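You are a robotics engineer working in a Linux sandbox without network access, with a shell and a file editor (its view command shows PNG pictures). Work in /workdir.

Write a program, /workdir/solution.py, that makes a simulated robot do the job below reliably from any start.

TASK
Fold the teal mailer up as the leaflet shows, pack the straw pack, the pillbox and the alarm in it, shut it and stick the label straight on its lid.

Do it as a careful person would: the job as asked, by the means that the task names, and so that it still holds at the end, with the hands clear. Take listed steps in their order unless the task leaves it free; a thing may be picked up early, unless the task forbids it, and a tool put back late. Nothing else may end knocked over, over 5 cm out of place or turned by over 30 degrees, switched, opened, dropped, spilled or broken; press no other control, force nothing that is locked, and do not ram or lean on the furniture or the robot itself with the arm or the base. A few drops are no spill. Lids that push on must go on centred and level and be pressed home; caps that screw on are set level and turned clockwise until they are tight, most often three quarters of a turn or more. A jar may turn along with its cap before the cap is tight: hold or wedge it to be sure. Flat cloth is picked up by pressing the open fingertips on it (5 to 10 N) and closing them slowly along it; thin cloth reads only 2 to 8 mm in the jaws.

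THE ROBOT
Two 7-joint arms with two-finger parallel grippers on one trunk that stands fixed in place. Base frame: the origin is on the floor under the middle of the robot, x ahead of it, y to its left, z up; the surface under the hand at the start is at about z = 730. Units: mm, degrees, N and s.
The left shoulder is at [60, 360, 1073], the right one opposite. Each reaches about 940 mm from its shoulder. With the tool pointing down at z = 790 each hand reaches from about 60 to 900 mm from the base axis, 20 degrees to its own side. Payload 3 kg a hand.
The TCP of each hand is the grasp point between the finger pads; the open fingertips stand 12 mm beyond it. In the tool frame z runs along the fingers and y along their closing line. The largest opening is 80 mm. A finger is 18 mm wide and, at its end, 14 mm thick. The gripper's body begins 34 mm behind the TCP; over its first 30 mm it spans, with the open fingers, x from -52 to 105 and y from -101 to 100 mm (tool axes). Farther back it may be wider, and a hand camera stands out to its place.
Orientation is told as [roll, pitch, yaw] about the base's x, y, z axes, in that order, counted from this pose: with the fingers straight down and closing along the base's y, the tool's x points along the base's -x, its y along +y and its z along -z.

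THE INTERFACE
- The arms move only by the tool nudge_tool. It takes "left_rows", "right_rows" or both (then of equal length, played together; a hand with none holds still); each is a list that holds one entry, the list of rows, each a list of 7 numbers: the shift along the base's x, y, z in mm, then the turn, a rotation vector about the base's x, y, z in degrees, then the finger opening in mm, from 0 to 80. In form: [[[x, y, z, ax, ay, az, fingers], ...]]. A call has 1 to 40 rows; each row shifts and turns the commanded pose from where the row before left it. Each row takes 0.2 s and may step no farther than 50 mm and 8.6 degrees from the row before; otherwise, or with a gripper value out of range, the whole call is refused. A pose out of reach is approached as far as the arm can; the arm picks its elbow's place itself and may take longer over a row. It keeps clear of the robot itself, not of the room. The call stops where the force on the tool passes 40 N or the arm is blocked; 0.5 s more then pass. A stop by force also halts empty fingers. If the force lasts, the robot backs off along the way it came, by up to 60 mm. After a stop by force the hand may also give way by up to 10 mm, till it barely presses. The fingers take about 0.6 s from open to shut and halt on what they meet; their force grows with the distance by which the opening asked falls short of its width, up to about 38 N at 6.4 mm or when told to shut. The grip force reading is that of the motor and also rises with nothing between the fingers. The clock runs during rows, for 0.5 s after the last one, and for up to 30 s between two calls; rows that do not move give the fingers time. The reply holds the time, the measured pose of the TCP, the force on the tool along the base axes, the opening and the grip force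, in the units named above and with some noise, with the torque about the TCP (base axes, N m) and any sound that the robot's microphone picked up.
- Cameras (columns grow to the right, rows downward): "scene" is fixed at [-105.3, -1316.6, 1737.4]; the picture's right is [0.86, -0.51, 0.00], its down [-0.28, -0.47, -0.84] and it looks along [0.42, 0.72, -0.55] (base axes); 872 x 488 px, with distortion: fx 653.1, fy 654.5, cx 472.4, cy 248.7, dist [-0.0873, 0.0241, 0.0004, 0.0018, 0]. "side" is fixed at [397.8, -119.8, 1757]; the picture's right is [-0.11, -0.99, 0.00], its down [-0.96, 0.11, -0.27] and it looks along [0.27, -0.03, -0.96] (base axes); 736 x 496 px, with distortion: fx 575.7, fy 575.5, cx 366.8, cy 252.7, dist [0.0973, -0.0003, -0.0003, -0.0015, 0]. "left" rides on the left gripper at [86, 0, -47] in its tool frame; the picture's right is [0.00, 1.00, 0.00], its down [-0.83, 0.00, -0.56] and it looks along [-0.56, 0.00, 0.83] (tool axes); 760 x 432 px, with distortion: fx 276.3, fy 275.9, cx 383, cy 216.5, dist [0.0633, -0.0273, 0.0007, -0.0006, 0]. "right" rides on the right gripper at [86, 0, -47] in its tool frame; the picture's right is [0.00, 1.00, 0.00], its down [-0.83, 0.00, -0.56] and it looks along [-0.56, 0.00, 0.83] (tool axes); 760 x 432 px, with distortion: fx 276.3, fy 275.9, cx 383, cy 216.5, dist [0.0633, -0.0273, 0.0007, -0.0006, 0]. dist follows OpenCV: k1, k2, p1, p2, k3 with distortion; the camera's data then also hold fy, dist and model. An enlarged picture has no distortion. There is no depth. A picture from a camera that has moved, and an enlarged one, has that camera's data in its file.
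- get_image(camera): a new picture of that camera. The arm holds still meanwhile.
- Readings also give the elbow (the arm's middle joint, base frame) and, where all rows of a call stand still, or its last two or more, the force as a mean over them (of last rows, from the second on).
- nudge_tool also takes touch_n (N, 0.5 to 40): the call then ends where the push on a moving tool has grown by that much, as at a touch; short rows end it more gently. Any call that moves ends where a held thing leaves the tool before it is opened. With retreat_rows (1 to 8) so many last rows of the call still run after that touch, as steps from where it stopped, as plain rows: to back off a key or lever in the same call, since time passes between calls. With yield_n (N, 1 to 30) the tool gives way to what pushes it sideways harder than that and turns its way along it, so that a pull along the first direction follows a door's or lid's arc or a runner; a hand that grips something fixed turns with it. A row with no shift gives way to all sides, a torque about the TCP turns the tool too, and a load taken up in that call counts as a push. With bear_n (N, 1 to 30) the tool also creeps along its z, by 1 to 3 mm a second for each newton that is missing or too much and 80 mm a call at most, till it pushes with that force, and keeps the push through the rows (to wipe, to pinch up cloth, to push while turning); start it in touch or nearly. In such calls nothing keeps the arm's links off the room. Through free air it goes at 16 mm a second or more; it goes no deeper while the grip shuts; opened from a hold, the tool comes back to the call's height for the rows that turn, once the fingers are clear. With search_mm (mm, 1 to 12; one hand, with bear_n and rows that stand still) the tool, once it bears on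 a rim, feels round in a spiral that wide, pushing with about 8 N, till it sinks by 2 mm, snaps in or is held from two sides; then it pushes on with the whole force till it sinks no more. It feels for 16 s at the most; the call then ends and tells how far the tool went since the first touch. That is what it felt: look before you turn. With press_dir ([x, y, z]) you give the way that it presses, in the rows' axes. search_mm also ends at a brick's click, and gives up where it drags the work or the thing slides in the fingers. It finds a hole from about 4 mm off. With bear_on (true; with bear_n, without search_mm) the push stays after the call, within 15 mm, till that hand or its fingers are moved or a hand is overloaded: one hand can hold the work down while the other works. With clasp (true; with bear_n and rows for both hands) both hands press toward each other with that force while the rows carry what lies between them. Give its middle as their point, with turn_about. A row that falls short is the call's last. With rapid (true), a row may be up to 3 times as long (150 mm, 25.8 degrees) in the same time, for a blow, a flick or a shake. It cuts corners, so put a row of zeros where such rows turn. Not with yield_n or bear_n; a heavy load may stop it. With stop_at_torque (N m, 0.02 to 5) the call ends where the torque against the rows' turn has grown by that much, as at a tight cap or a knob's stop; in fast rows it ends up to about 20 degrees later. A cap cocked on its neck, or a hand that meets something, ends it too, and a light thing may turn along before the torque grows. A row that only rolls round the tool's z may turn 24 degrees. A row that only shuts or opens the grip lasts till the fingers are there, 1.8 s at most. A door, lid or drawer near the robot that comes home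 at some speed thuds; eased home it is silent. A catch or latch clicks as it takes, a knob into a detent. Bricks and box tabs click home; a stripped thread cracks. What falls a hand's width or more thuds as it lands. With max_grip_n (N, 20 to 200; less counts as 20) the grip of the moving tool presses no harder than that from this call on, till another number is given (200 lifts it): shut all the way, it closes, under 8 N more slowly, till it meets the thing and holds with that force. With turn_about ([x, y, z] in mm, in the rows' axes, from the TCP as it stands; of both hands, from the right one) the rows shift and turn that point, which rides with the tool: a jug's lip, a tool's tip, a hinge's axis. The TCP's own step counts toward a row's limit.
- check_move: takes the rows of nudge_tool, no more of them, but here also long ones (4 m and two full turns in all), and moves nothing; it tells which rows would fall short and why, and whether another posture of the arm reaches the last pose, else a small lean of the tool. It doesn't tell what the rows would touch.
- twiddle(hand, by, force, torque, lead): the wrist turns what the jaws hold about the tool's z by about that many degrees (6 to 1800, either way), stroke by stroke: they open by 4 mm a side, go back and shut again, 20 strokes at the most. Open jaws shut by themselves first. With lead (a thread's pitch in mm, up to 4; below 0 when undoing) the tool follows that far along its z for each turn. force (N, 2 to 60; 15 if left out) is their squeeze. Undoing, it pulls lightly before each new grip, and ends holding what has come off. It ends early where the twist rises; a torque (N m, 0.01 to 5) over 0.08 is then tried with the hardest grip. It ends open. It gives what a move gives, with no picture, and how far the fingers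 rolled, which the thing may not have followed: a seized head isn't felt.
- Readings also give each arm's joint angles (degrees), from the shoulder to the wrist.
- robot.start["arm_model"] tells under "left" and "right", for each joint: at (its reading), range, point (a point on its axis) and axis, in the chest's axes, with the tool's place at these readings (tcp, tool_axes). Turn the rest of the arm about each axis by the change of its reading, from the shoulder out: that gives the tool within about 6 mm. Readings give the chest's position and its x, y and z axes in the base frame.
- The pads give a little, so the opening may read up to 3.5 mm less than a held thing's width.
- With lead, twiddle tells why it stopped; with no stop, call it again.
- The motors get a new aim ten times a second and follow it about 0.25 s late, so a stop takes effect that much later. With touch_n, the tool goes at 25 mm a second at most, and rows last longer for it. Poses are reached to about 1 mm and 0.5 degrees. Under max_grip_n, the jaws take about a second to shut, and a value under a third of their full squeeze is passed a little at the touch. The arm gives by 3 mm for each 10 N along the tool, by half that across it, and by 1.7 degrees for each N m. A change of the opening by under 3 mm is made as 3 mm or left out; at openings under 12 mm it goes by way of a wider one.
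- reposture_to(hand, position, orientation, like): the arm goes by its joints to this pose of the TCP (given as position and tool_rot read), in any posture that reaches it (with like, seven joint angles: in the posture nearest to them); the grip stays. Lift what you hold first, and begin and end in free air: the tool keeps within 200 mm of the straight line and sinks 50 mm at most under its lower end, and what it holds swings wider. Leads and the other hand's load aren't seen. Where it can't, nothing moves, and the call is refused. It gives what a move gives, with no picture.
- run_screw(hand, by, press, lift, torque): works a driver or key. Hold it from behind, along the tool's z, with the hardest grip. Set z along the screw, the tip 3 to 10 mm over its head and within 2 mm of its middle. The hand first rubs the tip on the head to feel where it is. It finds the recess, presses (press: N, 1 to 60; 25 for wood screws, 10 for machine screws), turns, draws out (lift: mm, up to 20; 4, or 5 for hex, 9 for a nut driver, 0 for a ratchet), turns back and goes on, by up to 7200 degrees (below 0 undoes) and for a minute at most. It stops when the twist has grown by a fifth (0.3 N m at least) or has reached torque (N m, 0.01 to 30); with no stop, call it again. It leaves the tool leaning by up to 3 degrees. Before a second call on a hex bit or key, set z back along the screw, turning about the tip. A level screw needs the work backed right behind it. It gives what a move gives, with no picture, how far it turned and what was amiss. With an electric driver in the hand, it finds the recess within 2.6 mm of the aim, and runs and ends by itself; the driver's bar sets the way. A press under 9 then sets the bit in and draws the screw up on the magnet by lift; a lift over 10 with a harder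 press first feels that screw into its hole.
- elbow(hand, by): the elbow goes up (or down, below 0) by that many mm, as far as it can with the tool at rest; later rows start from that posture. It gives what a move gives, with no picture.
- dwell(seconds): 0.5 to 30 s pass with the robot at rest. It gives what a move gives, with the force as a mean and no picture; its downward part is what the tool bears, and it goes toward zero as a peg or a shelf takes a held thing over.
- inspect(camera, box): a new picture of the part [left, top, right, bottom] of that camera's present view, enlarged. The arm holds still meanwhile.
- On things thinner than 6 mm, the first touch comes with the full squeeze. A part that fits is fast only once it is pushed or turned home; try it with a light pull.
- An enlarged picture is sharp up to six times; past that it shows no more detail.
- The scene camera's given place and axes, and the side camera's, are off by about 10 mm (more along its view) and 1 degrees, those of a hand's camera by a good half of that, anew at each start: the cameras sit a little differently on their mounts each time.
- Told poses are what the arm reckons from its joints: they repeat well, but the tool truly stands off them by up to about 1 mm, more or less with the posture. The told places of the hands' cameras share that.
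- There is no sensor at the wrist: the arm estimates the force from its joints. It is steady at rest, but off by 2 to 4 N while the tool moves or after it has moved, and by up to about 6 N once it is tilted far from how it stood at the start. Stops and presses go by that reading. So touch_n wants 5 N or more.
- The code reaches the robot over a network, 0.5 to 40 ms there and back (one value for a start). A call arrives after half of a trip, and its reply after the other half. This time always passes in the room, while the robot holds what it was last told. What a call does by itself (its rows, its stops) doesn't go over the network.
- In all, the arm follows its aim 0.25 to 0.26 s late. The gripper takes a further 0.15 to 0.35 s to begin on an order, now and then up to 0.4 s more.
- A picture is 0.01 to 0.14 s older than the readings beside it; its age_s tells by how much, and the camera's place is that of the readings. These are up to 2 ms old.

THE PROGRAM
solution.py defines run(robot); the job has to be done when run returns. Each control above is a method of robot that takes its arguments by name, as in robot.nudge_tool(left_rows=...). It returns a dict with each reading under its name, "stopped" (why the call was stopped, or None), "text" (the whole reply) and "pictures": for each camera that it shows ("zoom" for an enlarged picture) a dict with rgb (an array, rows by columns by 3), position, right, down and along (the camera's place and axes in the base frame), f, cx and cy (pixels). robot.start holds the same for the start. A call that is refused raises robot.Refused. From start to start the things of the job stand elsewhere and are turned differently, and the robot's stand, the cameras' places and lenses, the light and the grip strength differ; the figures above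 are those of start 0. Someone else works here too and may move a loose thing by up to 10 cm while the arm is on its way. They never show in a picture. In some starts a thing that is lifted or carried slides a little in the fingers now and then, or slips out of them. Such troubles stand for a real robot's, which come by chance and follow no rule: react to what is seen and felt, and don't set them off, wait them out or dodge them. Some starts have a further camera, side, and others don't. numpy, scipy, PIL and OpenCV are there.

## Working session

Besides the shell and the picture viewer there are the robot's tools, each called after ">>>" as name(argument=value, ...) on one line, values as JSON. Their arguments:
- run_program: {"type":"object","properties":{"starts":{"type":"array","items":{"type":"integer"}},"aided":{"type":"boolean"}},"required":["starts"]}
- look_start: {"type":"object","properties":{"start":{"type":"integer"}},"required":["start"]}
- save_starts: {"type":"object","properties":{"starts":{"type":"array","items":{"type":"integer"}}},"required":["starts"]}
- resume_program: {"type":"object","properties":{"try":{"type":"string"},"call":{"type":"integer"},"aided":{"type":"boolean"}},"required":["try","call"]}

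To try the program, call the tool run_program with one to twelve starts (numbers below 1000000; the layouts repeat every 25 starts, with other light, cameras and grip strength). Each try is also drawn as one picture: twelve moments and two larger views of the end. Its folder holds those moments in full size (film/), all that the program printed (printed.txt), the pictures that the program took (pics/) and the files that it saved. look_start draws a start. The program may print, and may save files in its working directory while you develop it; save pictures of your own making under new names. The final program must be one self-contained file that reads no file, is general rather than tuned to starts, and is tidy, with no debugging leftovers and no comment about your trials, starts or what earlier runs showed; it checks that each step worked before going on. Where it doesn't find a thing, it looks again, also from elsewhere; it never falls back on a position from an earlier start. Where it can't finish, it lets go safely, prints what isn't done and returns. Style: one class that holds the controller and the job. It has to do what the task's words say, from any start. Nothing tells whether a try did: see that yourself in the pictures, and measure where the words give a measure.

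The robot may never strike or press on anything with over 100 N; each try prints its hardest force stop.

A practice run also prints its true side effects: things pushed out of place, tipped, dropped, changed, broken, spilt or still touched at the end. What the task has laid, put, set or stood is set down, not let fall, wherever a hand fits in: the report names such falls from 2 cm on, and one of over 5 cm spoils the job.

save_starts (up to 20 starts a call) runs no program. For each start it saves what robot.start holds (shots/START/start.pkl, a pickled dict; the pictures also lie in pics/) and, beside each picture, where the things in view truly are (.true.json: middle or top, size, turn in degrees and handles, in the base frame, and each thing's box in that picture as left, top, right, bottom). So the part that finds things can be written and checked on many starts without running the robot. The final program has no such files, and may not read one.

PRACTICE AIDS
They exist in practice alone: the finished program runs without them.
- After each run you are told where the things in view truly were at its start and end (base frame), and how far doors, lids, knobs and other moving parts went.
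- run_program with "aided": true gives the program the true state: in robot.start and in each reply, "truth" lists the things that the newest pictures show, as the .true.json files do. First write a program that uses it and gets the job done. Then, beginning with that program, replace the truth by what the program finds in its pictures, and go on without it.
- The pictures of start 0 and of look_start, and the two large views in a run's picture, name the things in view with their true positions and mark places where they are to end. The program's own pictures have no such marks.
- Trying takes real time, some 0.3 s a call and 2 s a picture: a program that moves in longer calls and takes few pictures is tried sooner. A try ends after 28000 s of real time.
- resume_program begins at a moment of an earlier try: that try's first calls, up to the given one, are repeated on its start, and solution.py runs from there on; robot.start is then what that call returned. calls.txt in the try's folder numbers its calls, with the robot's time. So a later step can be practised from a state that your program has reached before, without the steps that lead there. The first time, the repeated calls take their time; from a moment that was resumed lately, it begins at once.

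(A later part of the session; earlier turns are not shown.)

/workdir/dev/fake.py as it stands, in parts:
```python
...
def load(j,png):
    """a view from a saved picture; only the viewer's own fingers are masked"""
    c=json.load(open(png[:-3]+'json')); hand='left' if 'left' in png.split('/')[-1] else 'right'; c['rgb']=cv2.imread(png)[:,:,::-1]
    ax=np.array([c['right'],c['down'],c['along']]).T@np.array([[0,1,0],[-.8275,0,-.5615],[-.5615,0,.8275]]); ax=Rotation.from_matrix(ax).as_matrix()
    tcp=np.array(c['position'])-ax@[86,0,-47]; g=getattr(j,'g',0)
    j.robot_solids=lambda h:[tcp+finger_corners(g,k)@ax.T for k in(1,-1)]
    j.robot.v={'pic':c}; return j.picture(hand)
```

```bash
cd /workdir; W=190 dev/L.sh 092_start300 8 11 | head -150; cat dev/L.sh; cat dev/wrap.py
```

```text
STEP 8 roll the right side over call 246 t 568.8
 pinch c253 l F[-1 0 0] [0.6 0.3 0.1] 
 approach c255 l F[-1 0 0] r[248 -15 26] e[0 0 0] F[1 -1 0] g0/20 [0.7 0.2 0.1] 
 wedge c257 l F[-1 0 0] r[221 -15 10] e[0 0 0] F[3 0 0] g0/21 [-0.8 0.2 -0.] low 4 
 lift c259 l F[-1 -1 6] r[156 -21 92] e[0 0 1] F[0 -2 0] g0/20 [1. 0.9 0.3] riw 7 rwt 7 fw 91 row 59 
 over c260 l F[-2 -1 6] r[90 -20 55] e[-1 0 2] F[2 -1 1] g80/0 [0.7 0.6 0.2] rwt 57 row 90 riw 35 fw 91 
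 feel c261 l F[-2 -1 6] r[90 -20 55] e[-1 0 1] F[2 -2 0] g80/0 [0.7 0.6 0.2] rwt 58 row 90 riw 34 fw 91 rbe 92 
 down c265 r[82 -22 30] e[0 0 0] F[0 -1 0] g44/1 [7.1 0.3 1.1] riw 63 row 88 rwt 76 
 feel c266 r[89 -22 25] e[0 0 0] F[1 1 0] g9/5 [-0.2 2.2 0.1] riw 119 row 90 rwt 61 
 bear c267 r[88 -21 22] e[0 0 10] F[8 -6 29] g10/6 [-0.9 3.2 -0.4] row 90 riw 111 rwt 68 
 feel c268 r[89 -21 21] e[0 0 12] F[8 -5 34] g10/9 [-0.9 3.2 -0.4] row 90 riw 108 rwt 72 
 feel c269 r[91 -23 23] e[2 -1 -2] F[1 -3 1] g9/10 [0.8 2.2 0.1] row 90 riw 118 rwt 62 
 bear c270 r[90 -22 21] e[0 0 10] F[7 -6 29] g9/10 [0.4 3.2 -0.4] row 90 riw 107 rwt 73 
 feel c271 r[90 -22 21] e[0 0 12] F[8 -7 32] g10/11 [0.1 3.2 -0.4] row 90 riw 104 rwt 77 
 SOUND call 272 heard: click
 feel c272 r[90 -23 24] e[0 -1 -1] F[0 0 1] g9/8 [-0.2 2.2 0.1] riw 106 row 90 rwt 74 bw 88 
 bear c273 r[88 -22 19] e[0 0 10] F[5 -6 30] g10/8 [-1.6 3.3 -0.1] row 90 riw 90 rwt 91 bw 88 
 bear c275 r[86 -21 19] e[0 0 10] F[6 -7 31] g20/0 [-2.2 4.2 0.1] riw 88 row 90 rwt 91 bw 88 
 leave c277 r[192 -41 128] e[2 -1 -2] F[1 -1 -2] g36/0 [-2.1 4.2 0.] rwt 91 row 90 riw 88 
 look c281 t654 [541.5 83.1 -89.5] err [1.1 0.5 -0.5] share 0.95 fw 89/88 bw 88/88 l -2/-3 *row 89/90 *rwt 90/91 *riw 90/88 cpu 1
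STEP 9 roll the left side over call 281 t 654.2
 find straw pack 1 [653.5 167.2 77.5] err [-0.5 0.2 -0.5]
 STOP call 289 stopped in row 3 (left hand): the force on the tool passed its limit at 40 N (the readings are from after the stop); the commanded
 INTERRUPTED stopped in row 3 (left hand): the force on the tool passed its limit at 40 N (the readings are from ['park:1835', 'pick_up:1787', 'reach_for:1774', 'travel:1258', 'move:1078'
 at c289 l[-83 112 116] e[0 0 0] F[0 1 3] g54/0 [1.4 0. -0.2] 
 look c293 t670 [540.8 81.8 -89.5] err [-0.2 1.2 -0.5] share 0.94 fw 89/88 bw 88/89 l -0/-1 cpu 1
 find straw pack 1 [653.5 167. 77.5] err [-0.5 0. -0.5]
 STOP call 297 stopped in row 4 (left hand): the force on the tool passed its limit at 40 N (the readings are from after the stop); the commanded
 INTERRUPTED stopped in row 4 (left hand): the force on the tool passed its limit at 40 N (the readings are from ['park:1835', 'pick_up:1787', 'reach_for:1774', 'travel:1258', 'move:1078'
 at c297 l[-85 113 116] e[0 0 0] F[0 1 1] g54/0 [0.1 0.7 -0.1] 
 look c301 t679 [541. 82.1 -89.5] err [0.2 1. -0.5] share 0.94 fw 89/88 bw 88/89 l -0/-1 cpu 1
 find straw pack 1 [653. 167. 77.] err [-1. 0. -1.]
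 STOP call 305 stopped in row 4 (left hand): the force on the tool passed its limit at 40 N (the readings are from after the stop); the commanded
 INTERRUPTED stopped in row 4 (left hand): the force on the tool passed its limit at 40 N (the readings are from ['park:1835', 'pick_up:1787', 'reach_for:1774', 'travel:1258', 'move:1078'
 at c305 l[-84 113 115] e[0 0 0] F[-1 0 0] g54/0 [0.6 0.5 -0.9] 
 look c309 t691 [541.4 81.7 -89.7] err [0.7 0.6 -0.3] share 0.94 fw 89/88 bw 89/89 l -0/-1 cpu 1
 find straw pack 1 [653. 167.5 77.] err [-1. 0.5 -1.]
 STOP call 313 stopped in row 3 (left hand): the force on the tool passed its limit at 40 N (the readings are from after the stop); the commanded
 INTERRUPTED stopped in row 3 (left hand): the force on the tool passed its limit at 40 N (the readings are from ['park:1835', 'pick_up:1787', 'reach_for:1774', 'travel:1258', 'move:1078'
 at c313 l[-84 112 116] e[0 0 0] F[0 0 0] g54/0 [1.2 0. -0.7] 
 look c317 t701 [541.2 80.6 -89.9] err [0.6 0.8 -0.1] share 0.96 fw 89/88 bw 89/90 l -1/-2 cpu 1
 INTERRUPTED no success in 4 tries ['in_place:1961', 'keep_in_place:1936', 'clear_way:1841', 'attempt:1957']
 at c317 [0.6 0.8 -0.1] 
 look c320 t703 [541.2 80.6 -89.8] err [0.6 0.8 -0.2] share 0.95 fw 89/88 bw 89/90 l -1/-2 *low -3/1 *lwt 21/0 *liw -13/0 cpu 1
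 find straw pack 1 [653.5 167.8 77.5] err [-0.5 0.8 -0.5]
 STOP call 324 stopped in row 4 (left hand): the force on the tool passed its limit at 40 N (the readings are from after the stop); the commanded
 INTERRUPTED stopped in row 4 (left hand): the force on the tool passed its limit at 40 N (the readings are from ['park:1835', 'pick_up:1787', 'reach_for:1774', 'travel:1258', 'move:1078'
 at c324 l[-88 112 110] e[0 0 0] F[0 1 3] g54/0 [0.1 0.2 -0.6] low 1 lwt 0 liw 0 
 look c328 t714 [541.3 80.6 -89.8] err [0.6 0.7 -0.2] share 0.94 fw 89/88 bw 89/90 l -2/-3 low -2/1 lwt 20/0 liw -15/0 cpu 1
 find straw pack 1 [653.8 167. 77.5] err [-0.2 0. -0.5]
 STOP call 332 stopped in row 4 (left hand): the force on the tool passed its limit at 40 N (the readings are from after the stop); the commanded
 INTERRUPTED stopped in row 4 (left hand): the force on the tool passed its limit at 40 N (the readings are from ['park:1835', 'pick_up:1787', 'reach_for:1774', 'travel:1258', 'move:1078'
 at c332 l[-87 113 108] e[0 0 0] F[0 0 2] g54/0 [3.6 0.3 -0.4] lwt 0 liw 0 
 look c336 t724 [540.6 77.3 -90.] err [0.3 0.4 0.] share 0.91 fw 89/88 bw 90/91 l -3/-4 low -2/1 lwt 19/0 liw -15/0 cpu 1
 find straw pack 1 [653.5 167.2 77.2] err [-0.5 0.2 -0.8]
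 STOP call 340 stopped in row 4 (left hand): the force on the tool passed its limit at 40 N (the readings are from after the stop); the commanded
 INTERRUPTED stopped in row 4 (left hand): the force on the tool passed its limit at 40 N (the readings are from ['park:1835', 'pick_up:1787', 'reach_for:1774', 'travel:1258', 'move:1078'
 at c340 l[-88 113 109] e[0 0 0] F[-2 0 3] g54/0 [0.7 0.8 -0.4] lwt 0 liw 0 
 look c344 t734 [540.7 76.6 -90.3] err [0.6 0.3 0.3] share 0.94 fw 89/88 bw 90/91 l -3/-4 low -1/1 lwt 19/0 liw -16/0 cpu 1
 find straw pack 1 [653. 167.5 77.2] err [-1. 0.5 -0.8]
 STOP call 348 stopped in row 4 (left hand): the force on the tool passed its limit at 56 N (the readings are from after the stop); the commanded
 INTERRUPTED stopped in row 4 (left hand): the force on the tool passed its limit at 56 N (the readings are from ['park:1835', 'pick_up:1787', 'reach_for:1774', 'travel:1258', 'move:1078'
 at c348 l[-85 113 107] e[0 0 0] F[-1 0 5] g54/0 [1.7 -0.1 0.1] lwt 0 liw 0 
 look c352 t744 [539.3 75.5 -90.3] err [0.5 0.7 0.3] share 0.93 fw 90/88 bw 90/91 l -4/-6 low -1/1 lwt 19/0 liw -16/0 cpu 1
 INTERRUPTED no success in 4 tries ['in_place:1961', 'keep_in_place:1936', 'clear_way:1841', 'attempt:1957']
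 at c352 [0.5 0.7 0.3] 
 look c355 t746 [539.5 75.7 -90.4] err [0.7 0.5 0.4] share 0.95 fw 89/88 bw 90/91 l -4/-6 *low -3/1 *lwt 11/0 *liw -3/0 cpu 1
 pinch c359 r F[1 -1 -1] [0.2 1.1 -0.] 
 approach c361 l[-248 -15 27] e[0 0 0] F[-1 0 1] g0/17 r F[1 -1 0] [0.2 1.1 -0.] lwt 0 
 wedge c363 l[-221 -15 10] e[0 0 0] F[-1 0 0] g0/16 r F[0 -1 -1] [1.2 2. 0.] lwt 0 
 lift c365 l[-156 -21 92] e[-1 0 0] F[-2 -1 0] g0/15 r F[2 -1 4] [0.2 2.3 -0.2] liw 7 low 58 
 over c366 l[-91 -20 54] e[0 0 0] F[-2 0 2] g80/0 r F[2 -1 4] [0.1 2. 0.1] lwt 80 low 90 liw 10 
 feel c367 l[-91 -20 55] e[0 0 1] F[-1 -1 2] g80/0 r F[2 0 2] [0.1 2. 0.1] lwt 79 low 90 liw 10 
 down c371 l[-83 -21 29] e[-1 1 0] F[-1 0 1] g44/1 [-8.2 1.9 -1.8] liw 39 low 89 lwt 98 
 feel c372 l[-89 -22 25] e[0 0 0] F[0 -1 0] g9/8 [0.8 4.1 0.2] liw 112 low 90 lwt 68 
 SOUND call 373 heard: click
 bear c373 l[-89 -20 19] e[0 0 10] F[-3 -7 28] g10/7 [1.1 5. -0.] low 90 liw 89 lwt 92 
 bear c375 l[-88 -20 19] e[0 0 10] F[-4 -8 29] g20/0 [1.1 5. -0.] liw 87 low 90 lwt 92 
 leave c377 l[-191 -40 129] e[-1 0 -1] F[0 1 0] g36/0 [0.7 5.5 0.4] lwt 92 low 90 liw 87 
 look c381 t808 [544.6 75.1 -90.4] err [0.6 0.4 -0.1] share 0.95 fw 91/90 bw 89/90 l -2/-4 *low 90/90 *lwt 90/92 *liw 90/87 cpu 1
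STEP 10 fold the tuck flap call 381 t 807.8
 find straw pack 1 [653. 167.5 77.] err [-1. 0.5 -1.]
 STOP call 385 stopped in row 4 (left hand): the force on the tool passed its limit at 44 N (the readings are from after the stop); the commanded
 INTERRUPTED stopped in row 4 (left hand): the force on the tool passed its limit at 44 N (the readings are from ['park:1835', 'pick_up:1787', 'reach_for:1774', 'travel:1258', 'move:1078'
 at c385 l[-72 111 140] e[0 0 0] F[1 2 10] g50/0 [0.7 -35.5 -13.1] llw -5 tf 12 l -10 
 look c395 t824 [544.6 75.1 -90.4] err [-39. -129.1 -0.1] share 0.07 fw 91/90 bw 89/90 l -2/-4 tf 0/12 cpu 6
 INTERRUPTED the mailer does not look as it should ['in_place:1961', 'keep_in_place:1936', 'clear_way:1841', 'attempt:1954', 'look:1602']
 at c395 [-39. -129.1 -0.1] tf 12 
 look c404 t837 [544.6 75.1 -90.4] err [-40.1 -124.6 -0.2] share 0.10 fw 91/90 bw 89/90 *l -58/-4 *tf 71/12 cpu 8
FAILED fold the tuck flap RuntimeError('the mailer does not look as it should')
END call 405 t 842.6 real 1513
#!/bin/bash
# L.sh run from to  : log lines between STEP from and STEP to
sed -n "/^STEP $2 /,/^STEP $3 /p" /workdir/runs/$1/log.txt | cut -c1-${W:-175} | sed 's/  */ /g; s/\[ /[/g; s/ \]/]/g'
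import sys,pickle,time,traceback,numpy as np
sys.path.insert(0,'/workdir')
import main; from main import *
np.set_printoptions(precision=1,suppress=True,linewidth=220)
LOG=open('log.txt','w')
def log(*a):
    print(*a,file=LOG); LOG.flush()
class Proxy:
    def __init__(s,robot): s._r=robot; s.n=0; s.truth={}; s.fresh={}; s.start=robot.start; s.Refused=robot.Refused; s.pics=0; s.note(robot.start)
    def note(s,r):
        s.fresh={t['name']:t for t in r.get('truth') or []}; s.truth.update(s.fresh)
    def __getattr__(s,name):
        f=getattr(s._r,name)
        def g(**k):
            s.n+=1; r=f(**k); s.note(r)
            if r.get('stopped'): log('      STOP call',s.n,r['stopped'][:130])
            for key in r:
                if 'out of reach' in key: log('      SHORT call',s.n,key[:5],str(r[key])[:120])
            for l in r['text'].split('\n'):
                if any(w in l for w in('click','thud','crack','sound','heard')): log('      SOUND call',s.n,l[:120])
            return r
        return g
SHORT=lambda n:''.join(w[0] for w in n.split())
class Dev(MailerJob):
    def true_place(s):
        t=s.robot.truth; m=t.get('teal mailer')
        if not m: return None
        f=s.robot.fresh
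        K={'front wall':(0,-51.5),'back wall':(0,51.5),'left outer wall':(-93.3,0),'right outer wall':(93.3,0)}
        K={k:v for k,v in K.items() if 'pivot' in f.get('teal mailer '+k,{})}
        if len(K)<2: return np.array([*m['centre'][:2],m['yaw']],float)
        a=np.array(list(K.values()),float)@[1,1j]; b=np.array([f['teal mailer '+k]['pivot'][:2] for k in K],float)@[1,1j]
        y=np.degrees(np.angle(((b-b.mean())*np.conj(a-a.mean())).sum())); y=m['yaw']+np.clip(wrap(y-m['yaw']),-.5,.5)
        o=b.mean()-a.mean()*np.exp(1j*np.radians(y)); return np.array([o.real,o.imag,y])
    def true_fold(s,fresh=True): return {n[12:]:t['now'] for n,t in (s.robot.fresh if fresh else s.robot.truth).items() if 'now' in t and n.startswith('teal mailer ')}
    def perr(s):
        p=s.true_place()
        if p is None: return ''
        e=offset_to(s.place,p); return np.r_[placed((0,0,-s.place[2]),e[:2]),e[2]]
    def look(s,expected=()):
        s.seen={}; t0=time.process_time()
        try: super().look(expected)
        finally:
            T=s.true_fold(False)
            log('   look c%d t%.0f'%(s.robot.n,s.reading['t']),s.place,'err',s.perr(),'share %.2f'%s.share,' '.join('%s%s %.0f/%s'%('*'*(n in expected),SHORT(n),s.fold[n],'%.0f'%T[n] if n in T else '?') for n in s.fold if n in s.bent or abs(T.get(n,0)-s.fold[n])>4),'cpu %.0f'%(time.process_time()-t0))
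    def picture(s,hand):
        v=super().picture(hand); rec={k:getattr(s,k) for k in('mounts','gains','place','fold','leaflet','stack','things','edge')}
        rec.update(call=s.robot.n,hand=hand,eye=v['told eye'],reading={k:x for k,x in s.reading.items() if k not in('pictures','truth','text')},truth=dict(s.robot.truth),by=[f.name for f in traceback.extract_stack()[-7:-1]])
        pickle.dump(rec,open('views.pkl','ab')); return v
    def fit_mailer(s,*a,**k):
        s.share=super().fit_mailer(*a,**k); return s.share
    def touch_table(s,*h): super().touch_table(*h); log('      felt',{k:round(s.felt[k],1) for k in h},[s.reading[k+'_wrist_force'][2] for k in h])
    def trim_heights(s): log('      z',np.array([s.measured(h)[0][2]-TABLE-TIP-s.felt[h] for h in HANDS]),s.perr()); super().trim_heights()
    def find_thing(s,name,views,about=None):
        p=super().find_thing(name,views,about); t=s.robot.truth.get(name)
        if len(views)!=2: log('      find',name,len(views),p,'err',None if p is None or not t else offset_to((*t['centre'][:2],t['yaw']),p,360 if name=='label' else 180))
        elif p is not None and t and not near((*t['centre'][:2],t['yaw']),p,20,181): log('      WRONG',name,p,t['centre'])
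        return p
    def find_ear(s,ear):
        r=super().find_ear(ear); log('      ear',ear,r,s.true_fold(False).get(ear)); return r
    def find_held(s,col,views,hand,corners):
        r=super().find_held(col,views,hand,corners); name='label' if hand=='right' else s.load[0]; t=s.robot.truth.get(name); tcp,axes,_=s.measured(hand)
        log('      held',name,r,t and ((np.array(t['centre'])-tcp)@axes,corners.mean(0),t['yaw'],t['tilt'])); return r
    def status(s,tag,hands=HANDS):
        o,M=frame(s.place); T=s.true_fold(); out=[]
        for h in hands:
            tcp,ax,g=s.measured(h); F=np.array(s.reading[h+'_wrist_force'])@M
            if h==s.holder: out.append('%s F%s'%(h[0],F.round().astype(int)))
            elif tcp[2]<TABLE+TRAVEL-20: out.append('%s%s e%s F%s g%.0f/%.0f'%(h[0],((tcp+TIP*ax[:,2]-o)@M).round().astype(int),((tcp-s.aim[h][0])@M).round().astype(int),F.round().astype(int),g,s.reading[h+'_grasp_force']))
        gap=arm_gap(*[arm_balls(s.arms[h],s.joints(h)) for h in HANDS]); room=min(joint_room(s.arms[h],s.joints(h)) for h in HANDS)
        log('     ',tag,'c%d'%s.robot.n,*out,s.perr(),' '.join('%s %.0f'%(SHORT(n),v) for n,v in T.items() if abs(v-s.fold.get(n,0))>4),'GAP %.0f'%gap if gap<30 else '','ROOM %.0f'%room if room<6 else '')
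    def strokes(s,side,path,*names):
        for n in names: super().strokes(side,path,n); s.status(n)
    def approach(s,side,path): super().approach(side,path); s.status('approach')
    def bear(s,*a,**k): super().bear(*a,**k); s.status('bear')
    def pinch(s,*a): super().pinch(*a); s.status('pinch')
    def feel(s,*a,**k): r=super().feel(*a,**k); s.status('feel'); return r
    def reposture(s,h,goal,q):
        q0=s.joints(h); ok=super().reposture(h,goal,q); ok or log('      REFUSED posture',h,q0,q); m=np.abs(s.joints(h)-q).max(); m>15 and log('      posture',h,q0.round().astype(int),'->',q.round().astype(int),'miss %.0f'%m); return ok
    def choose_places(s): super().choose_places(); log('   plan edge',s.edge,s.left_edge,'leaflet',s.leaflet,'blank',s.place,'wall',s.wall_place,'tray',s.tray_place,'lid',s.lid_place)
    def push_blank(s,goal): log('   push',s.place,'->',goal); super().push_blank(goal); s.status('pushed')
    def set_down(s,name,place,*a): log('   park',name,s.things[name],'->',place); super().set_down(name,place,*a)
    def packed(s,name):
        r=super().packed(name); t=s.robot.truth.get(name); o,M=frame(s.place); log('   packed',name,r,t and ((np.array(t['centre'])-o)@M,wrap(t['yaw']-s.place[2],180),t['tilt'])); return r
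    def label_place(s):
        r=super().label_place(); t=s.robot.truth.get('label'); o,M=frame(s.place); log('   label',r,t and ((np.array(t['centre'])-o)@M,wrap(t['yaw']-s.place[2]),t['tilt'],t['foot_top_z'])); return r
    def attempt(s,action,*a):
        def act():
            try: action()
            except RuntimeError as e:
                log('   INTERRUPTED',str(e)[:100],[f'{f.name}:{f.lineno}' for f in traceback.extract_tb(e.__traceback__)[1:] if 'main' in f.filename]); s.status('at'); raise
        super().attempt(act,*a)
    def steps(s):
        out=[]
        for i,(what,f) in list(enumerate(super().steps()))[s.first:s.last]:
            def g(i=i,what=what,f=f):
                s.save(i); log('STEP',i,what,'call',s.robot.n,'t',s.reading['t'])
                try: f()
                except BaseException as e: log('FAILED',what,repr(e)[:200]); raise
                s.save(i+1)
            out.append((what,g))
        return out
    def save(s,i):
        d={k:v for k,v in s.__dict__.items() if k not in('robot','reading','views')}; d['calls']=s.robot.n; d['truth']=s.robot.truth
        pickle.dump(d,open('state_%02d.pkl'%i,'wb'))
def go(robot,first=0,last=99,state=None,cls=None):
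    p=Proxy(robot); cls=cls or Dev
    if state:
        d=pickle.load(open('/workdir/runs/%s/state_%02d.pkl'%(state,first),'rb')); j=cls.__new__(cls); j.__dict__.update(d); j.robot=p; j.reading=robot.start; p.n=d['calls']; p.truth={**d['truth'],**p.truth}; j.views=[]; j.pinching=j.pinching or {}
    else: j=cls(p)
    j.first,j.last=first,last; t=time.time()
    if last<99: print("(partial run: steps %d..%d only)"%(first,last-1))
    j.run(); log('END call',p.n,'t',j.reading['t'],'real %.0f'%(time.time()-t)); return j
```

```bash
cd /workdir; W=200 dev/L.sh 092_start300 0 8 | grep -E "STEP|look|plan|park|find|INTERR|STOP" | head -70; cat src/g_plan.py
```

```text
STEP 0 find the things call 0 t 0.0
 find straw pack 8 [653. 167.8 77.] err [-1. 0.8 -1.]
 find pillbox 8 [542. 79.8 6.2] err [-2. 0.8 2.2]
 find alarm 8 [726. 228.2 81.5] err [-4. -1.8 0.5]
 find label 8 [617.5 -499.5 -96.5] err [0.5 -0.5 0.5]
STEP 1 make room call 13 t 16.4
 plan edge 424.0 452.0 leaflet [926. -104. -101.] blank [614.5 -197.3 -50.1] wall [504. -80. -80.] tray [539. 80. -90.] lid [499. 40. -90.]
 look c16 t45 [614.1 -197. -50.1] err [1. 0.4 0.1] share 0.98 cpu 1
 find pillbox 1 [543.2 77. 3.5] err [-0.8 -2. -0.5]
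 find pillbox 1 [544. 78. 4.] err [0. -1. 0.]
 park pillbox [544. 78. 4.] -> [714. 402. 0.]
 look c33 t76 [614.2 -197.2 -50.1] err [0.8 0.5 0.1] share 0.99 cpu 1
STEP 2 raise the front wall call 33 t 75.9
 look c51 t107 [505. -80.9 -79.8] err [0.3 1. -0.3] share 1.00 cpu 1
 look c72 t168 [508.5 -79.2 -80.6] err [0.8 0.7 -0.2] share 0.87 *fw 86/85 rfe 0/-8 lfe 0/-8 cpu 1
STEP 3 raise the back wall call 72 t 167.8
 look c102 t254 [508.6 -79.4 -80.8] err [0.6 0.3 -0.2] share 0.77 fw 83/83 *bw 84/84 *l -7/-7 rfe 0/-8 rbe 0/-9 lfe 0/-8 lbe 0/-9 cpu 1
STEP 4 fold in the right back ear call 102 t 253.5
 look c114 t274 [538.3 80.7 -90.] err [0.7 0.7 0.] share 0.76 fw 86/85 bw 81/80 l -6/-5 rfe 0/-8 rbe 0/-9 lfe 0/-8 lbe 0/-9 cpu 1
 look c136 t328 [538.1 80.9 -90.2] err [0.9 0.9 0.2] share 0.80 fw 86/85 bw 68/68 l -3/-4 rfe 0/-8 *rbe 89/88 lfe 0/-8 lbe 0/-9 cpu 1
STEP 5 fold in the right front ear call 136 t 328.4
 look c161 t375 [538.4 80.5 -90.2] err [0.5 0.6 0.2] share 0.82 fw 86/85 *bw 84/85 *l -5/-6 rfe 0/-8 lfe 0/-8 lbe 0/-9 cpu 1
 look c184 t432 [537.5 80.8 -89.9] err [0.8 0.5 -0.1] share 0.85 fw 85/84 bw 79/79 l -4/-4 *rfe 91/93 lfe 0/-8 lbe 0/-9 cpu 1
STEP 6 fold in the left back ear call 184 t 431.5
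 look c204 t482 [537.6 80.4 -89.7] err [0.4 0.3 -0.3] share 0.88 fw 85/84 bw 68/69 l -3/-4 lfe 0/-8 *lbe 87/88 cpu 1
STEP 7 fold in the left front ear call 204 t 481.6
 look c226 t519 [537.5 80.7 -89.6] err [0.7 0.5 -0.4] share 0.89 fw 85/84 *bw 85/85 *l -5/-5 lfe 0/-8 cpu 1
 look c246 t569 [537.3 80.2 -89.7] err [0.2 0.7 -0.3] share 0.93 fw 85/84 bw 79/79 l -4/-4 *lfe 91/93 cpu 1
STEP 8 roll the right side over call 246 t 568.8

    # ------------------------------------------------------------------------ planning

    def item_points(self, name):
        return block_points(self.things[name], THINGS[name][0])

    def in_way(self, sweep):
        return [name for name in self.loose_items() if sweep_gap(sweep, self.item_points(name)) < 12]

    def sweep_cost(self, sweep):
        """High for coming near the leaflet or the feeder; low for items, which can be moved."""
        return 3 * max(0, 40 - sweep_gap(sweep, self.fixtures)) + 6 * len(self.in_way(sweep))

    def reach_cost(self, place, stage):
        return 3 * max(0, *(overreach(self.arms[hand], posed(place, stage[side], side)) + 10
                            for side, hand in SIDES.items()))

    def lid_sweep(self, place):
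        return working(place, LID_STAGE) + sliding(TRAY_BOXES[1:], place, place)

    def tray_sweep(self, place):
        return working(place, TRAY_STAGE) + sliding(TRAY_BOXES, place, place)

    def wall_sweep(self, place):
        return (working(place, WALL_STAGE) + sliding(BLANK_BOXES, place, place)
                + sliding(TRAY_BOXES, place, self.tray_place))

    def whole_sweep(self, route):
        return (sliding(BLANK_BOXES, *route) + self.wall_sweep(self.wall_place)
                + self.tray_sweep(self.tray_place) + self.lid_sweep(self.lid_place))

    def overhang(self, place):
        """How far the front wall juts out over the table's edge where it is hooked."""
        return self.edge - placed(place, (-49, -111))[0]

    def choose_places(self):
        """Where to raise the front and back walls, where to finish the tray, and where the rest."""
        def lid_cost(place):
            return (self.reach_cost(place, LID_STAGE) + self.sweep_cost(self.lid_sweep(place))
                    + 0.08 * abs(place[0] - 530) + 0.06 * abs(place[1]))

        def tray_cost(place):
            return (self.reach_cost(place, TRAY_STAGE) + self.sweep_cost(self.tray_sweep(place))
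                    + 0.3 * shortfall(place[0], 540) + 0.06 * abs(place[1]) + 8 * any(place != self.lid_place))

        def wall_cost(place):
            cages = [{side: [caging(np.array([1, side * end]), 0, out=5)] for side in SIDES} for end in (1, -1)]
            return (self.reach_cost(place, WALL_STAGE) + self.sweep_cost(self.wall_sweep(place))
                    + min(self.reach_cost(place, cage) for cage in cages)
                    + 0.4 * (place[2] + 90) + 0.3 * abs(self.overhang(place) - 40)
                    + 0.03 * abs(place[1] - self.place[1]) + 0.03 * abs(place[1]))

        places = [np.array([max(460, self.edge + 75) + x, y, -90])
                  for x in range(0, 101, 20) for y in range(-140, 161, 20)]
        self.lid_place = min(places, key=lid_cost)
        self.tray_place = min(places, key=tray_cost)
        places = [np.array([self.edge + x, y, yaw]) for x in range(40, 111, 10)
                  for y in range(-180, 161, 20) for yaw in range(-90, -49, 10)]
        self.wall_place = min((place for place in places if 30 <= self.overhang(place) <= 75
                               and blank_supported(place, self.edge)), key=wall_cost)

    def blank_route(self):
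        """The places by which the blank gets to the table's edge: straight, or turning on the way."""
        def cost(route):
            legs = [offset_to(*leg) for leg in zip(route, route[1:])]
            passed = [place for leg in zip(route, route[1:]) for place in between(*leg)][3:]
            return (self.sweep_cost(sliding(BLANK_BOXES, *route)) + 8 * len(legs)
                    + sum(0.03 * np.hypot(x, y) for x, y, _ in legs)
                    + 20 * sum(not blank_supported(place, self.edge) for place in passed))

        start, goal = self.place, self.wall_place
        swing = offset_to(start, goal)[2]
        routes = [[start, goal]] + [[start, np.array([self.edge + x, y, start[2] + part * swing]), goal]
                                    for x in range(70, 231, 40) for y in range(-160, 161, 40) for part in (0, 0.5, 1)]
        routes.sort(key=cost)
        return next((route for route in routes[:60] if all(map(self.can_push, route, route[1:]))), routes[0])

    def can_push(self, start, goal):
        way = between(start, goal)
        while len(way) > 1:
            count, _ = self.cage_plan(way)
            if count < min(4, len(way)):
                return False
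            way = way[count - 1:]
        return True

    def cage_plan(self, way):
        """How many places of a way the hands can take the blank through; their corners and cameras."""
        def reach(hand, corner, camera):
            count, worst = 0, 0
            for place in way:
                step = posed(place, [caging(corner, camera, out=5)])
                turned, gap = abs(heading(hand, step[0][1])), box_gap(HAND_BOXES, step, self.fixtures)
                if (turned > 110 or gap < 10 or overreach(self.arms[hand], step) > 8
                        or (step[0][0][1] - place[1]) * self.arms[hand]['sign'] > -42):
                    break
                count, worst = count + 1, max(worst, turned + 4 * shortfall(gap, 30))
            return count, -worst, camera

        plans = []
        for corner in np.array([(1, 1), (1, -1), (-1, 1), (-1, -1)]):
            corners = dict(zip(HANDS, (corner, -corner)))
            best = {hand: max(reach(hand, corners[hand], camera) for camera in (0, 90, 180, 270)) for hand in HANDS}
            long_lever = corner.prod() * (way[-1][2] - way[0][2]) < 0
            plans.append((min(best[hand][0] for hand in HANDS), long_lever,
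                          {hand: (corners[hand], best[hand][2]) for hand in HANDS}))
        count, _, cage = max(plans, key=lambda plan: plan[:2])
        return count, cage

    def grip_cost(self, place, grip, around):
        """How badly the left hand gets at an item that lies at a place."""
        goal = posed(place, [grip])[0]
        poses = [goal, lifted(goal, 40), lifted(goal, 120)]
        turned = abs(heading('left', goal[1]))
        return (6 * max(0, overreach(self.arms['left'], poses) + 2) + 0.05 * turned + max(0, turned - 125)
                + 4 * max(0, 6 - box_gap(HAND_BOXES, poses, around)))

    def surroundings(self, name):
        return np.vstack([self.fixtures, mailer_points(self.place, self.fold)]
                         + [self.item_points(other) for other in self.loose_items() if other != name])

    def best_grip(self, name):
        around, place = self.surroundings(name), self.things[name]

        def cost(way):
            swing = turn_between(self.aim['left'][1], posed(place, [way[0]])[0][1])
            return way[2] + self.grip_cost(place, way[0], around) + 0.03 * np.linalg.norm(swing)

        return min(grips_for(name), key=cost)

    def parking_place(self, name, grip, sweep):
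        """A place for an item that is out of the way, and where it can be gripped for packing."""
        size, around = THINGS[name][0], self.surroundings(name)

        def cost(place):
            points = block_points(place, size)
            crowd = box_gap(np.array([block_corners(size)[[0, 6]]]), [(*frame(place), 0)], around)
            return (3 * max(0, 35 - sweep_gap(sweep, points)) + 2 * max(0, 45 - crowd)
                    + 3 * max(0, self.edge + 30 - points[:, 0].min(), points[:, 1].max() + 30 - self.left_edge)
                    + self.grip_cost(place, grip, around) + 0.2 * max(0, place[0] - 700)
                    + 0.02 * np.hypot(*offset_to(self.things[name], place)[:2]))

        places = [np.array([x, y, yaw]) for x in np.arange(self.edge + 50, 800, 30)
                  for y in np.arange(self.left_edge - 50, 100, -25) for yaw in (0, 90, 180, 270)]
        return min((place for place in places if abs(heading('left', frame(place)[1] @ grip[1])) < 100), key=cost)
```

View /workdir/runs/092_start300/film.png

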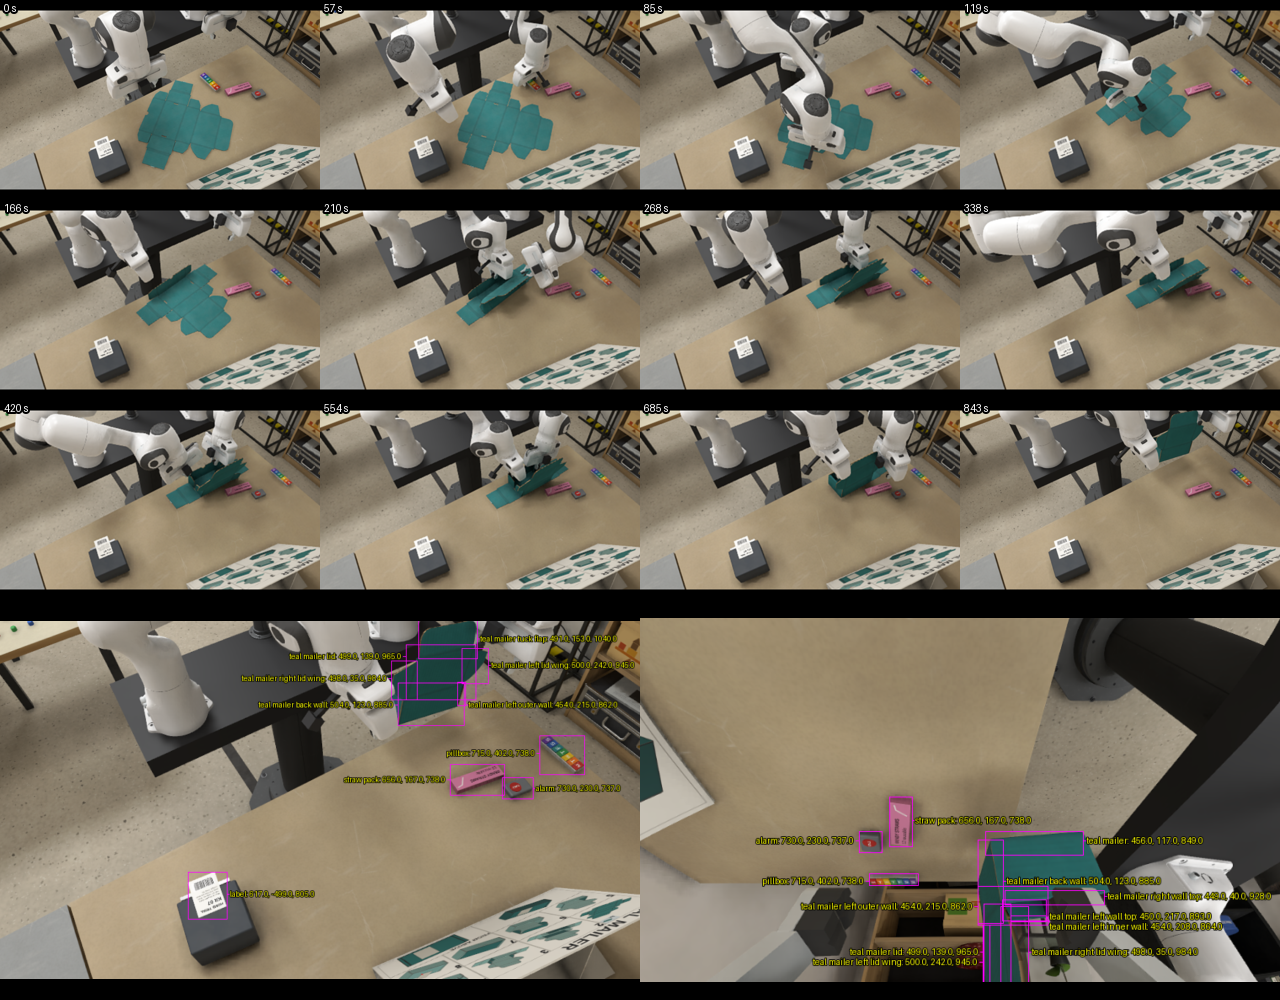

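```bash
cd /workdir; W=220 dev/L.sh 092_start302 0 2 | head -90
```

```text
STEP 0 find the things call 0 t 0.0
 find straw pack 8 [551.5 356. 21.] err [0.5 0. 1.]
 find pillbox 8 [744.2 180.5 19.] err [0.2 -0.5 1.]
 find alarm 8 [859.8 6.8 115.2] err [-1.2 -1.2 0.2]
 find label 8 [614.5 -455. -77.5] err [1.5 1. 0.5]
STEP 1 make room call 13 t 15.4
 plan edge 428.0 484.0 leaflet [942. -56. -100.] blank [551.7 -129.2 -90.4] wall [508. -120. -80.] tray [543. 0. -90.] lid [503. 60. -90.]
 look c16 t43 [551.4 -129.3 -90.4] err [0.2 -0.9 -0.1] share 1.00 cpu 1
 find straw pack 1 [552.8 354.5 20.5] err [1.8 -1.5 0.5]
 find straw pack 1 [553. 354. 20.8] err [2. -2. 0.8]
 feel c23 l[-483 -1 9] e[0 0 1] F[-1 1 -1] g54/0 [0.4 -0.7 -0.1] 
 feel c25 l[-484 -2 20] e[0 0 0] F[-1 2 -1] g34/42 [0.4 -0.7 -0.1] 
 park straw pack [553. 354. 20.8] -> [598. 384. 90.]
 STOP call 27 stopped in row 5 (left hand): the held thing left the tool; the commanded pose is now the measured one
 feel c27 l[-513 44 23] e[0 0 0] F[-1 1 -1] g23/0 [0.4 -0.7 -0.1] 
 INTERRUPTED the item slipped out of the fingers ['park:1836', 'set_down:1818', 'check_hold:1804']
 at c28 l[-483 -3 41] e[0 -1 0] F[-1 1 -2] g0/34 [0.4 -0.7 -0.1] 
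 look c31 t72 [551.3 -129.1 -90.4] err [0.4 -0.8 -0.1] share 1.00 cpu 1
 find straw pack 1 [599.2 381.5 90.] err [1.2 -0.5 0.]
 find straw pack 1 [599.5 382. 90.] err [1.5 0. 0.]
 feel c38 l[-512 46 8] e[-1 1 0] F[-2 2 -1] g54/0 [0.5 -0.6 -0.1] 
 feel c40 l[-512 46 20] e[-1 1 0] F[0 2 -3] g34/43 [0.5 -0.6 -0.1] 
 park straw pack [599.5 382. 90.] -> [598. 384. 90.]
 feel c42 l[-514 44 14] e[-1 1 -1] F[0 0 -1] g34/43 [0.5 -0.6 -0.1] 
 feel c43 l[-514 44 8] e[-1 1 0] F[0 1 -3] g34/43 [0.5 -0.6 -0.1] 
 look c48 t100 [551.4 -129.6 -90.4] err [-0.1 -0.9 -0.1] share 1.00 cpu 1
 find alarm 1 [860.8 4.2 112.] err [-0.2 -3.8 -3.]
 find alarm 1 [862. 4. 115.] err [1. -4. 0.]
 feel c57 l[-152 302 7] e[0 0 -1] F[-2 1 -2] g57/0 [0.1 -0.8 -0.1] 
 feel c59 l[-152 302 19] e[1 0 -1] F[0 3 -3] g39/43 [0.1 -0.8 -0.1] 
 park alarm [862. 4. 115.] -> [688. 309. 270.]
 STOP call 60 stopped in row 4 (left hand): the held thing left the tool; the commanded pose is now the measured one
 INTERRUPTED the item slipped out of the fingers ['park:1836', 'set_down:1818', 'check_hold:1804']
 at c63 l[-421 133 39] e[1 0 -1] F[0 1 -2] g0/32 [-0.5 -1.4 -0.6] 
 look c67 t149 [551.3 -129.3 -90.4] err [0.2 -0.8 -0.1] share 1.00 cpu 1
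 find alarm 1 [854. 38. 116.] err [2. 0. 0.]
 find alarm 1 [852. 33.5 116.2] err [0. -4.5 0.2]
 SHORT call 74 left row 3 (row 3: joint 2, 7 at its end (1 is at the shoulder); short by 5.0 mm and 0.0 degrees)
 feel c74 l[-180 288 27] e[0 0 0] F[-2 3 -2] g58/0 [-0.3 -1.3 -0.6] ROOM 0
 find alarm 1 [853. 34.5 115.] err [1. -3.5 -1.]
 SHORT call 81 left row 3 (row 3: joint 2, 7 at its end (1 is at the shoulder); short by 27.0 mm and 1.0 degrees)
 INTERRUPTED left hand out of reach, approached as far as the arm can ['park:1835', 'pick_up:1787', 'reach_for:1774', 'travel:1258', 'move:1078']
 at c81 l[-181 291 102] e[0 0 0] F[-1 1 -1] g58/0 [-0.3 -1.3 -0.6] ROOM 0
 look c86 t193 [551.2 -129. -90.4] err [0.5 -0.7 -0.1] share 1.00 cpu 1
 find alarm 1 [852. 33.5 117.] err [0. -4.5 1.]
 SHORT call 92 left row 4 (row 4: joint 2, 7 at its end (1 is at the shoulder); short by 27.0 mm and 0.0 degrees)
 INTERRUPTED left hand out of reach, approached as far as the arm can ['park:1835', 'pick_up:1787', 'reach_for:1774', 'travel:1258', 'move:1078']
 at c92 l[-182 290 74] e[0 0 0] F[-1 3 -3] g58/0 [0.1 -1.2 -0.6] ROOM -1
 look c97 t222 [551.2 -128.9 -90.4] err [0.6 -0.7 -0.1] share 0.99 cpu 1
 find alarm 1 [852. 36. 120.] err [0. -2. 4.]
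 find alarm 1 [852. 34.5 118.] err [0. -3.5 2.]
 SHORT call 106 left row 2 (row 2: joint 2, 7 at its end (1 is at the shoulder); short by 10.0 mm and 0.0 degrees)
 INTERRUPTED left hand out of reach, approached as far as the arm can ['park:1835', 'pick_up:1789', 'move:1078']
 at c106 l[-181 290 48] e[0 0 0] F[-2 2 -2] g58/0 [0.1 -1.2 -0.6] ROOM 0
 look c111 t253 [551.4 -129.1 -90.4] err [0.4 -0.9 -0.1] share 1.00 cpu 1
FAILED make room RuntimeError('no success in 4 tries')
END call 112 t 254.2 real 447
```

```bash
cd /workdir; cat > dev/t_lab3.py <<'E'
import pickle,sys
f=open('/workdir/runs/%s/views.pkl'%sys.argv[1],'rb'); last=None
while True:
    try: r=pickle.load(f)
    except EOFError: break
    t=r['truth'].get(sys.argv[2])
    if t:
        k=(tuple(t['centre']),t['yaw'],t['tilt'])
        if k!=last: print(r['call'],r['reading']['t'],r['by'][-4:],k)
        last=k
E
python dev/t_lab3.py 092_start304 label; W=200 dev/L.sh 092_start304 0 5 | head -90; grep -E "^STEP|SOUND" runs/092_start304/log.txt | head -40
```

```text
3 3.9 ['run', 'g', 'survey', 'overview'] ((605.0, -410.0, 805.0), -98.0, 0)
48 109.2 ['attempt', 'attempt', 'look', 'look'] ((551.0, -406.0, 730.0), -106.0, 180)
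STEP 0 find the things call 0 t 0.0
 find straw pack 8 [606.2 267. 71.] err [0.2 0. 0.]
 find pillbox 8 [660.5 124.2 165.] err [-1.5 -2.8 1.]
 find alarm 8 [511.5 137. 168.5] err [-1.5 -2. -0.5]
 find label 8 [604.5 -412. -99.] err [-0.5 -2. -1.]
STEP 1 make room call 13 t 17.1
 plan edge 332.0 440.0 leaflet [790. -264. -86.] blank [433.1 -172.5 -78.1] wall [402. -60. -90.] tray [480 0 -90] lid [480 0 -90]
 look c16 t47 [433.6 -172.3 -78.2] err [-0.8 0.1 0.2] share 0.99 cpu 1
 find alarm 1 [512.5 139. 170.8] err [-0.5 0. 1.8]
 find alarm 1 [513.5 139.2 170.] err [0.5 0.2 1.]
 feel c23 l[-288 142 7] e[1 0 -1] F[-1 1 -1] g58/0 [-0.3 0.5 0.2] 
 feel c25 l[-288 142 20] e[0 0 0] F[0 -1 -1] g39/45 [-0.3 0.5 0.2] 
 park alarm [513.5 139.2 170.] -> [712. 240. 90.]
 feel c27 l[-347 357 15] e[0 0 0] F[-2 0 -1] g39/44 [-0.6 0.2 0.2] 
 feel c28 l[-347 357 7] e[0 0 -1] F[-2 -1 0] g39/45 [-0.6 0.2 0.2] 
 look c33 t78 [432.9 -172.2 -78.1] err [-0.6 0.7 0.1] share 0.99 cpu 1
STEP 2 raise the front wall call 33 t 78.2
 push [432.9 -172.2 -78.1] -> [402. -60. -90.]
 felt {'left': np.float64(-0.2), 'right': np.float64(-0.2)} [5.9, 6.9]
 z [2.1 2.3] [-0.6 0.7 0.1]
 z [1.6 1.5] [-0.7 0.7 0.1]
 z [1.7 1.6] [3.1 0.5 1.1]
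 pushed c44 l[-153 -73 2] e[0 0 -1] F[-2 0 -1] g0/23 r[153 75 2] e[0 2 0] F[0 -1 0] g0/34 [2.7 1.2 1.2] 
 look c49 t109 [402.6 -62.8 -89.1] err [-0.3 0.5 0.4] share 0.99 cpu 1
 feel c57 r F[3 -2 10] [-0.3 1. -0.1] 
 bear c58 r F[5 -6 24] [-0.3 1. -0.1] 
 approach c60 l[-58 -88 20] e[0 0 -1] F[-2 1 0] g80/0 r F[5 -7 24] [-0.3 0.7 0.2] 
 touch c61 l[-58 -73 6] e[0 -1 -1] F[-2 -3 -1] g80/1 r F[5 -5 23] [-0.3 1. -0.] 
 lift c62 l[-56 -13 56] e[2 -1 0] F[-3 -5 2] g80/1 r F[4 -3 25] [-1. 4.2 -0.9] fw 85 
 bend c63 l[-56 6 32] e[2 -1 3] F[-1 -7 14] g30/2 r F[3 -2 23] [-1.3 4.7 -1.] rfe -16 fw 143 lfe -16 
 leave c65 l[-57 -51 100] e[1 0 -1] F[-2 -3 0] g30/0 r F[3 -2 23] [-1.3 4.7 -1.] rfe -10 fw 86 lfe -10 
 look c70 t168 [406.9 -62. -90.3] err [-0.5 0.1 0.3] share 0.90 *fw 86/86 rfe 0/-10 lfe 0/-10 cpu 1
STEP 3 raise the back wall call 70 t 168.2
 pinch c79 r F[1 0 2] [-0.3 0.3 -0.2] lfe -10 rfe -10 
 approach c81 l[-128 213 133] e[1 0 0] F[2 -1 -4] g80/0 r F[1 -1 2] [-0.5 0.3 -0.2] lfe -10 rfe -10 
 enter c83 l[-82 171 116] e[0 -1 0] F[0 0 -3] g80/0 r F[1 0 0] [14. 0.7 0.8] fw 75 lfe -10 rfe -10 
 pinch c84 l[-82 171 116] e[0 0 0] F[0 -1 -3] g3/44 r F[1 0 0] [17. 0.7 0.1] lfe -10 rfe -10 
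 bend c86 l[-105 40 80] e[-1 4 7] F[-1 7 14] g3/45 r F[4 -6 4] [0.1 -2.4 0.1] lbe -7 bw 142 lfe -10 l -96 
 right c88 l[-104 73 116] e[0 0 0] F[-1 -1 -1] g3/45 r F[1 0 1] [0.4 0.5 -0.2] lfe -10 lbe -9 l 21 bw 70 rfe -10 
 ease c90 l[-104 74 118] e[0 0 -1] F[-2 2 -4] g3/45 r F[2 -2 1] [0.4 -0.5 -0.2] lfe -10 lbe -9 l -11 bw 84 rfe -10 
 leave c93 r F[1 -1 1] [-0.5 0.3 0.1] lfe -10 bw 83 rfe -10 l -7 lbe -9 
 feel c95 r F[1 -1 2] [-0.5 0.3 0.1] lfe -10 rfe -10 l -6 lbe -9 
 look c101 t260 [406.7 -61.6 -90.3] err [0.4 0.3 0.3] share 0.81 fw 83/83 *bw 83/82 *l -7/-6 rfe 0/-10 rbe 0/-9 lfe 0/-10 lbe 0/-9 cpu 1
STEP 4 fold in the right back ear call 101 t 259.5
 pinch c105 l[-41 -54 45] e[-1 0 -1] F[-1 0 -1] g3/45 [-0.2 -1.2 -0.2] fw 87 lfe -10 lbe -9 rfe -10 
 look c112 t278 [478.3 -0.6 -90.5] err [-0.6 0.7 0.5] share 0.77 fw 86/86 bw 81/80 l -6/-5 rfe 0/-10 rbe 0/-9 lfe 0/-10 lbe 0/-9 cpu 1
 feel c122 l F[-2 -1 4] [-0.1 0.2 0.1] lfe -10 lbe -9 
 bear c123 l F[-4 -4 22] [-0.1 0.2 0.1] lfe -10 lbe -9 
 approach c125 l F[-3 -4 21] r[127 41 30] e[0 0 0] F[1 -1 0] g72/0 [-0.1 0.2 0.2] rbe -9 lfe -10 lbe -9 
 bend c126 l F[-2 -2 21] r[36 34 37] e[0 0 1] F[1 -3 1] g34/0 [-0.3 -1.5 -0.7] rbe 150 bw 67 lfe -10 lbe -9 
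 leave c128 l F[-2 -2 21] r[70 18 105] e[-1 0 0] F[1 0 -1] g34/0 [-0.3 -0.7 -0.4] lfe -10 lbe -9 rbe 89 rfe -10 bw 67 
 look c134 t333 [476.4 -0.6 -91.1] err [-0.6 0.6 0.1] share 0.80 fw 86/86 bw 67/67 l -4/-4 rfe 0/-10 *rbe 94/89 lfe 0/-10 lbe 0/-9 cpu 1
 ear right back ear 88 89.2
STEP 5 fold in the right front ear call 134 t 332.9
STEP 0 find the things call 0 t 0.0
STEP 1 make room call 13 t 17.1
STEP 2 raise the front wall call 33 t 78.2
STEP 3 raise the back wall call 70 t 168.2
STEP 4 fold in the right back ear call 101 t 259.5
STEP 5 fold in the right front ear call 134 t 332.9
STEP 6 fold in the left back ear call 186 t 440.0
STEP 7 fold in the left front ear call 205 t 487.0
STEP 8 roll the right side over call 253 t 590.3
      SOUND call 276 heard: click
STEP 9 roll the left side over call 284 t 665.9
      SOUND call 303 heard: click
STEP 10 fold the tuck flap call 311 t 729.2
STEP 11 fold the right wing call 335 t 784.9
STEP 12 fold the left wing call 358 t 836.9
STEP 13 pack the straw pack call 378 t 886.4
STEP 14 pack the pillbox call 398 t 916.7
STEP 15 pack the alarm call 419 t 950.2
STEP 16 raise the lid call 439 t 981.4
STEP 17 shut the lid call 457 t 1024.1
STEP 18 stick the label on call 487 t 1092.3
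```

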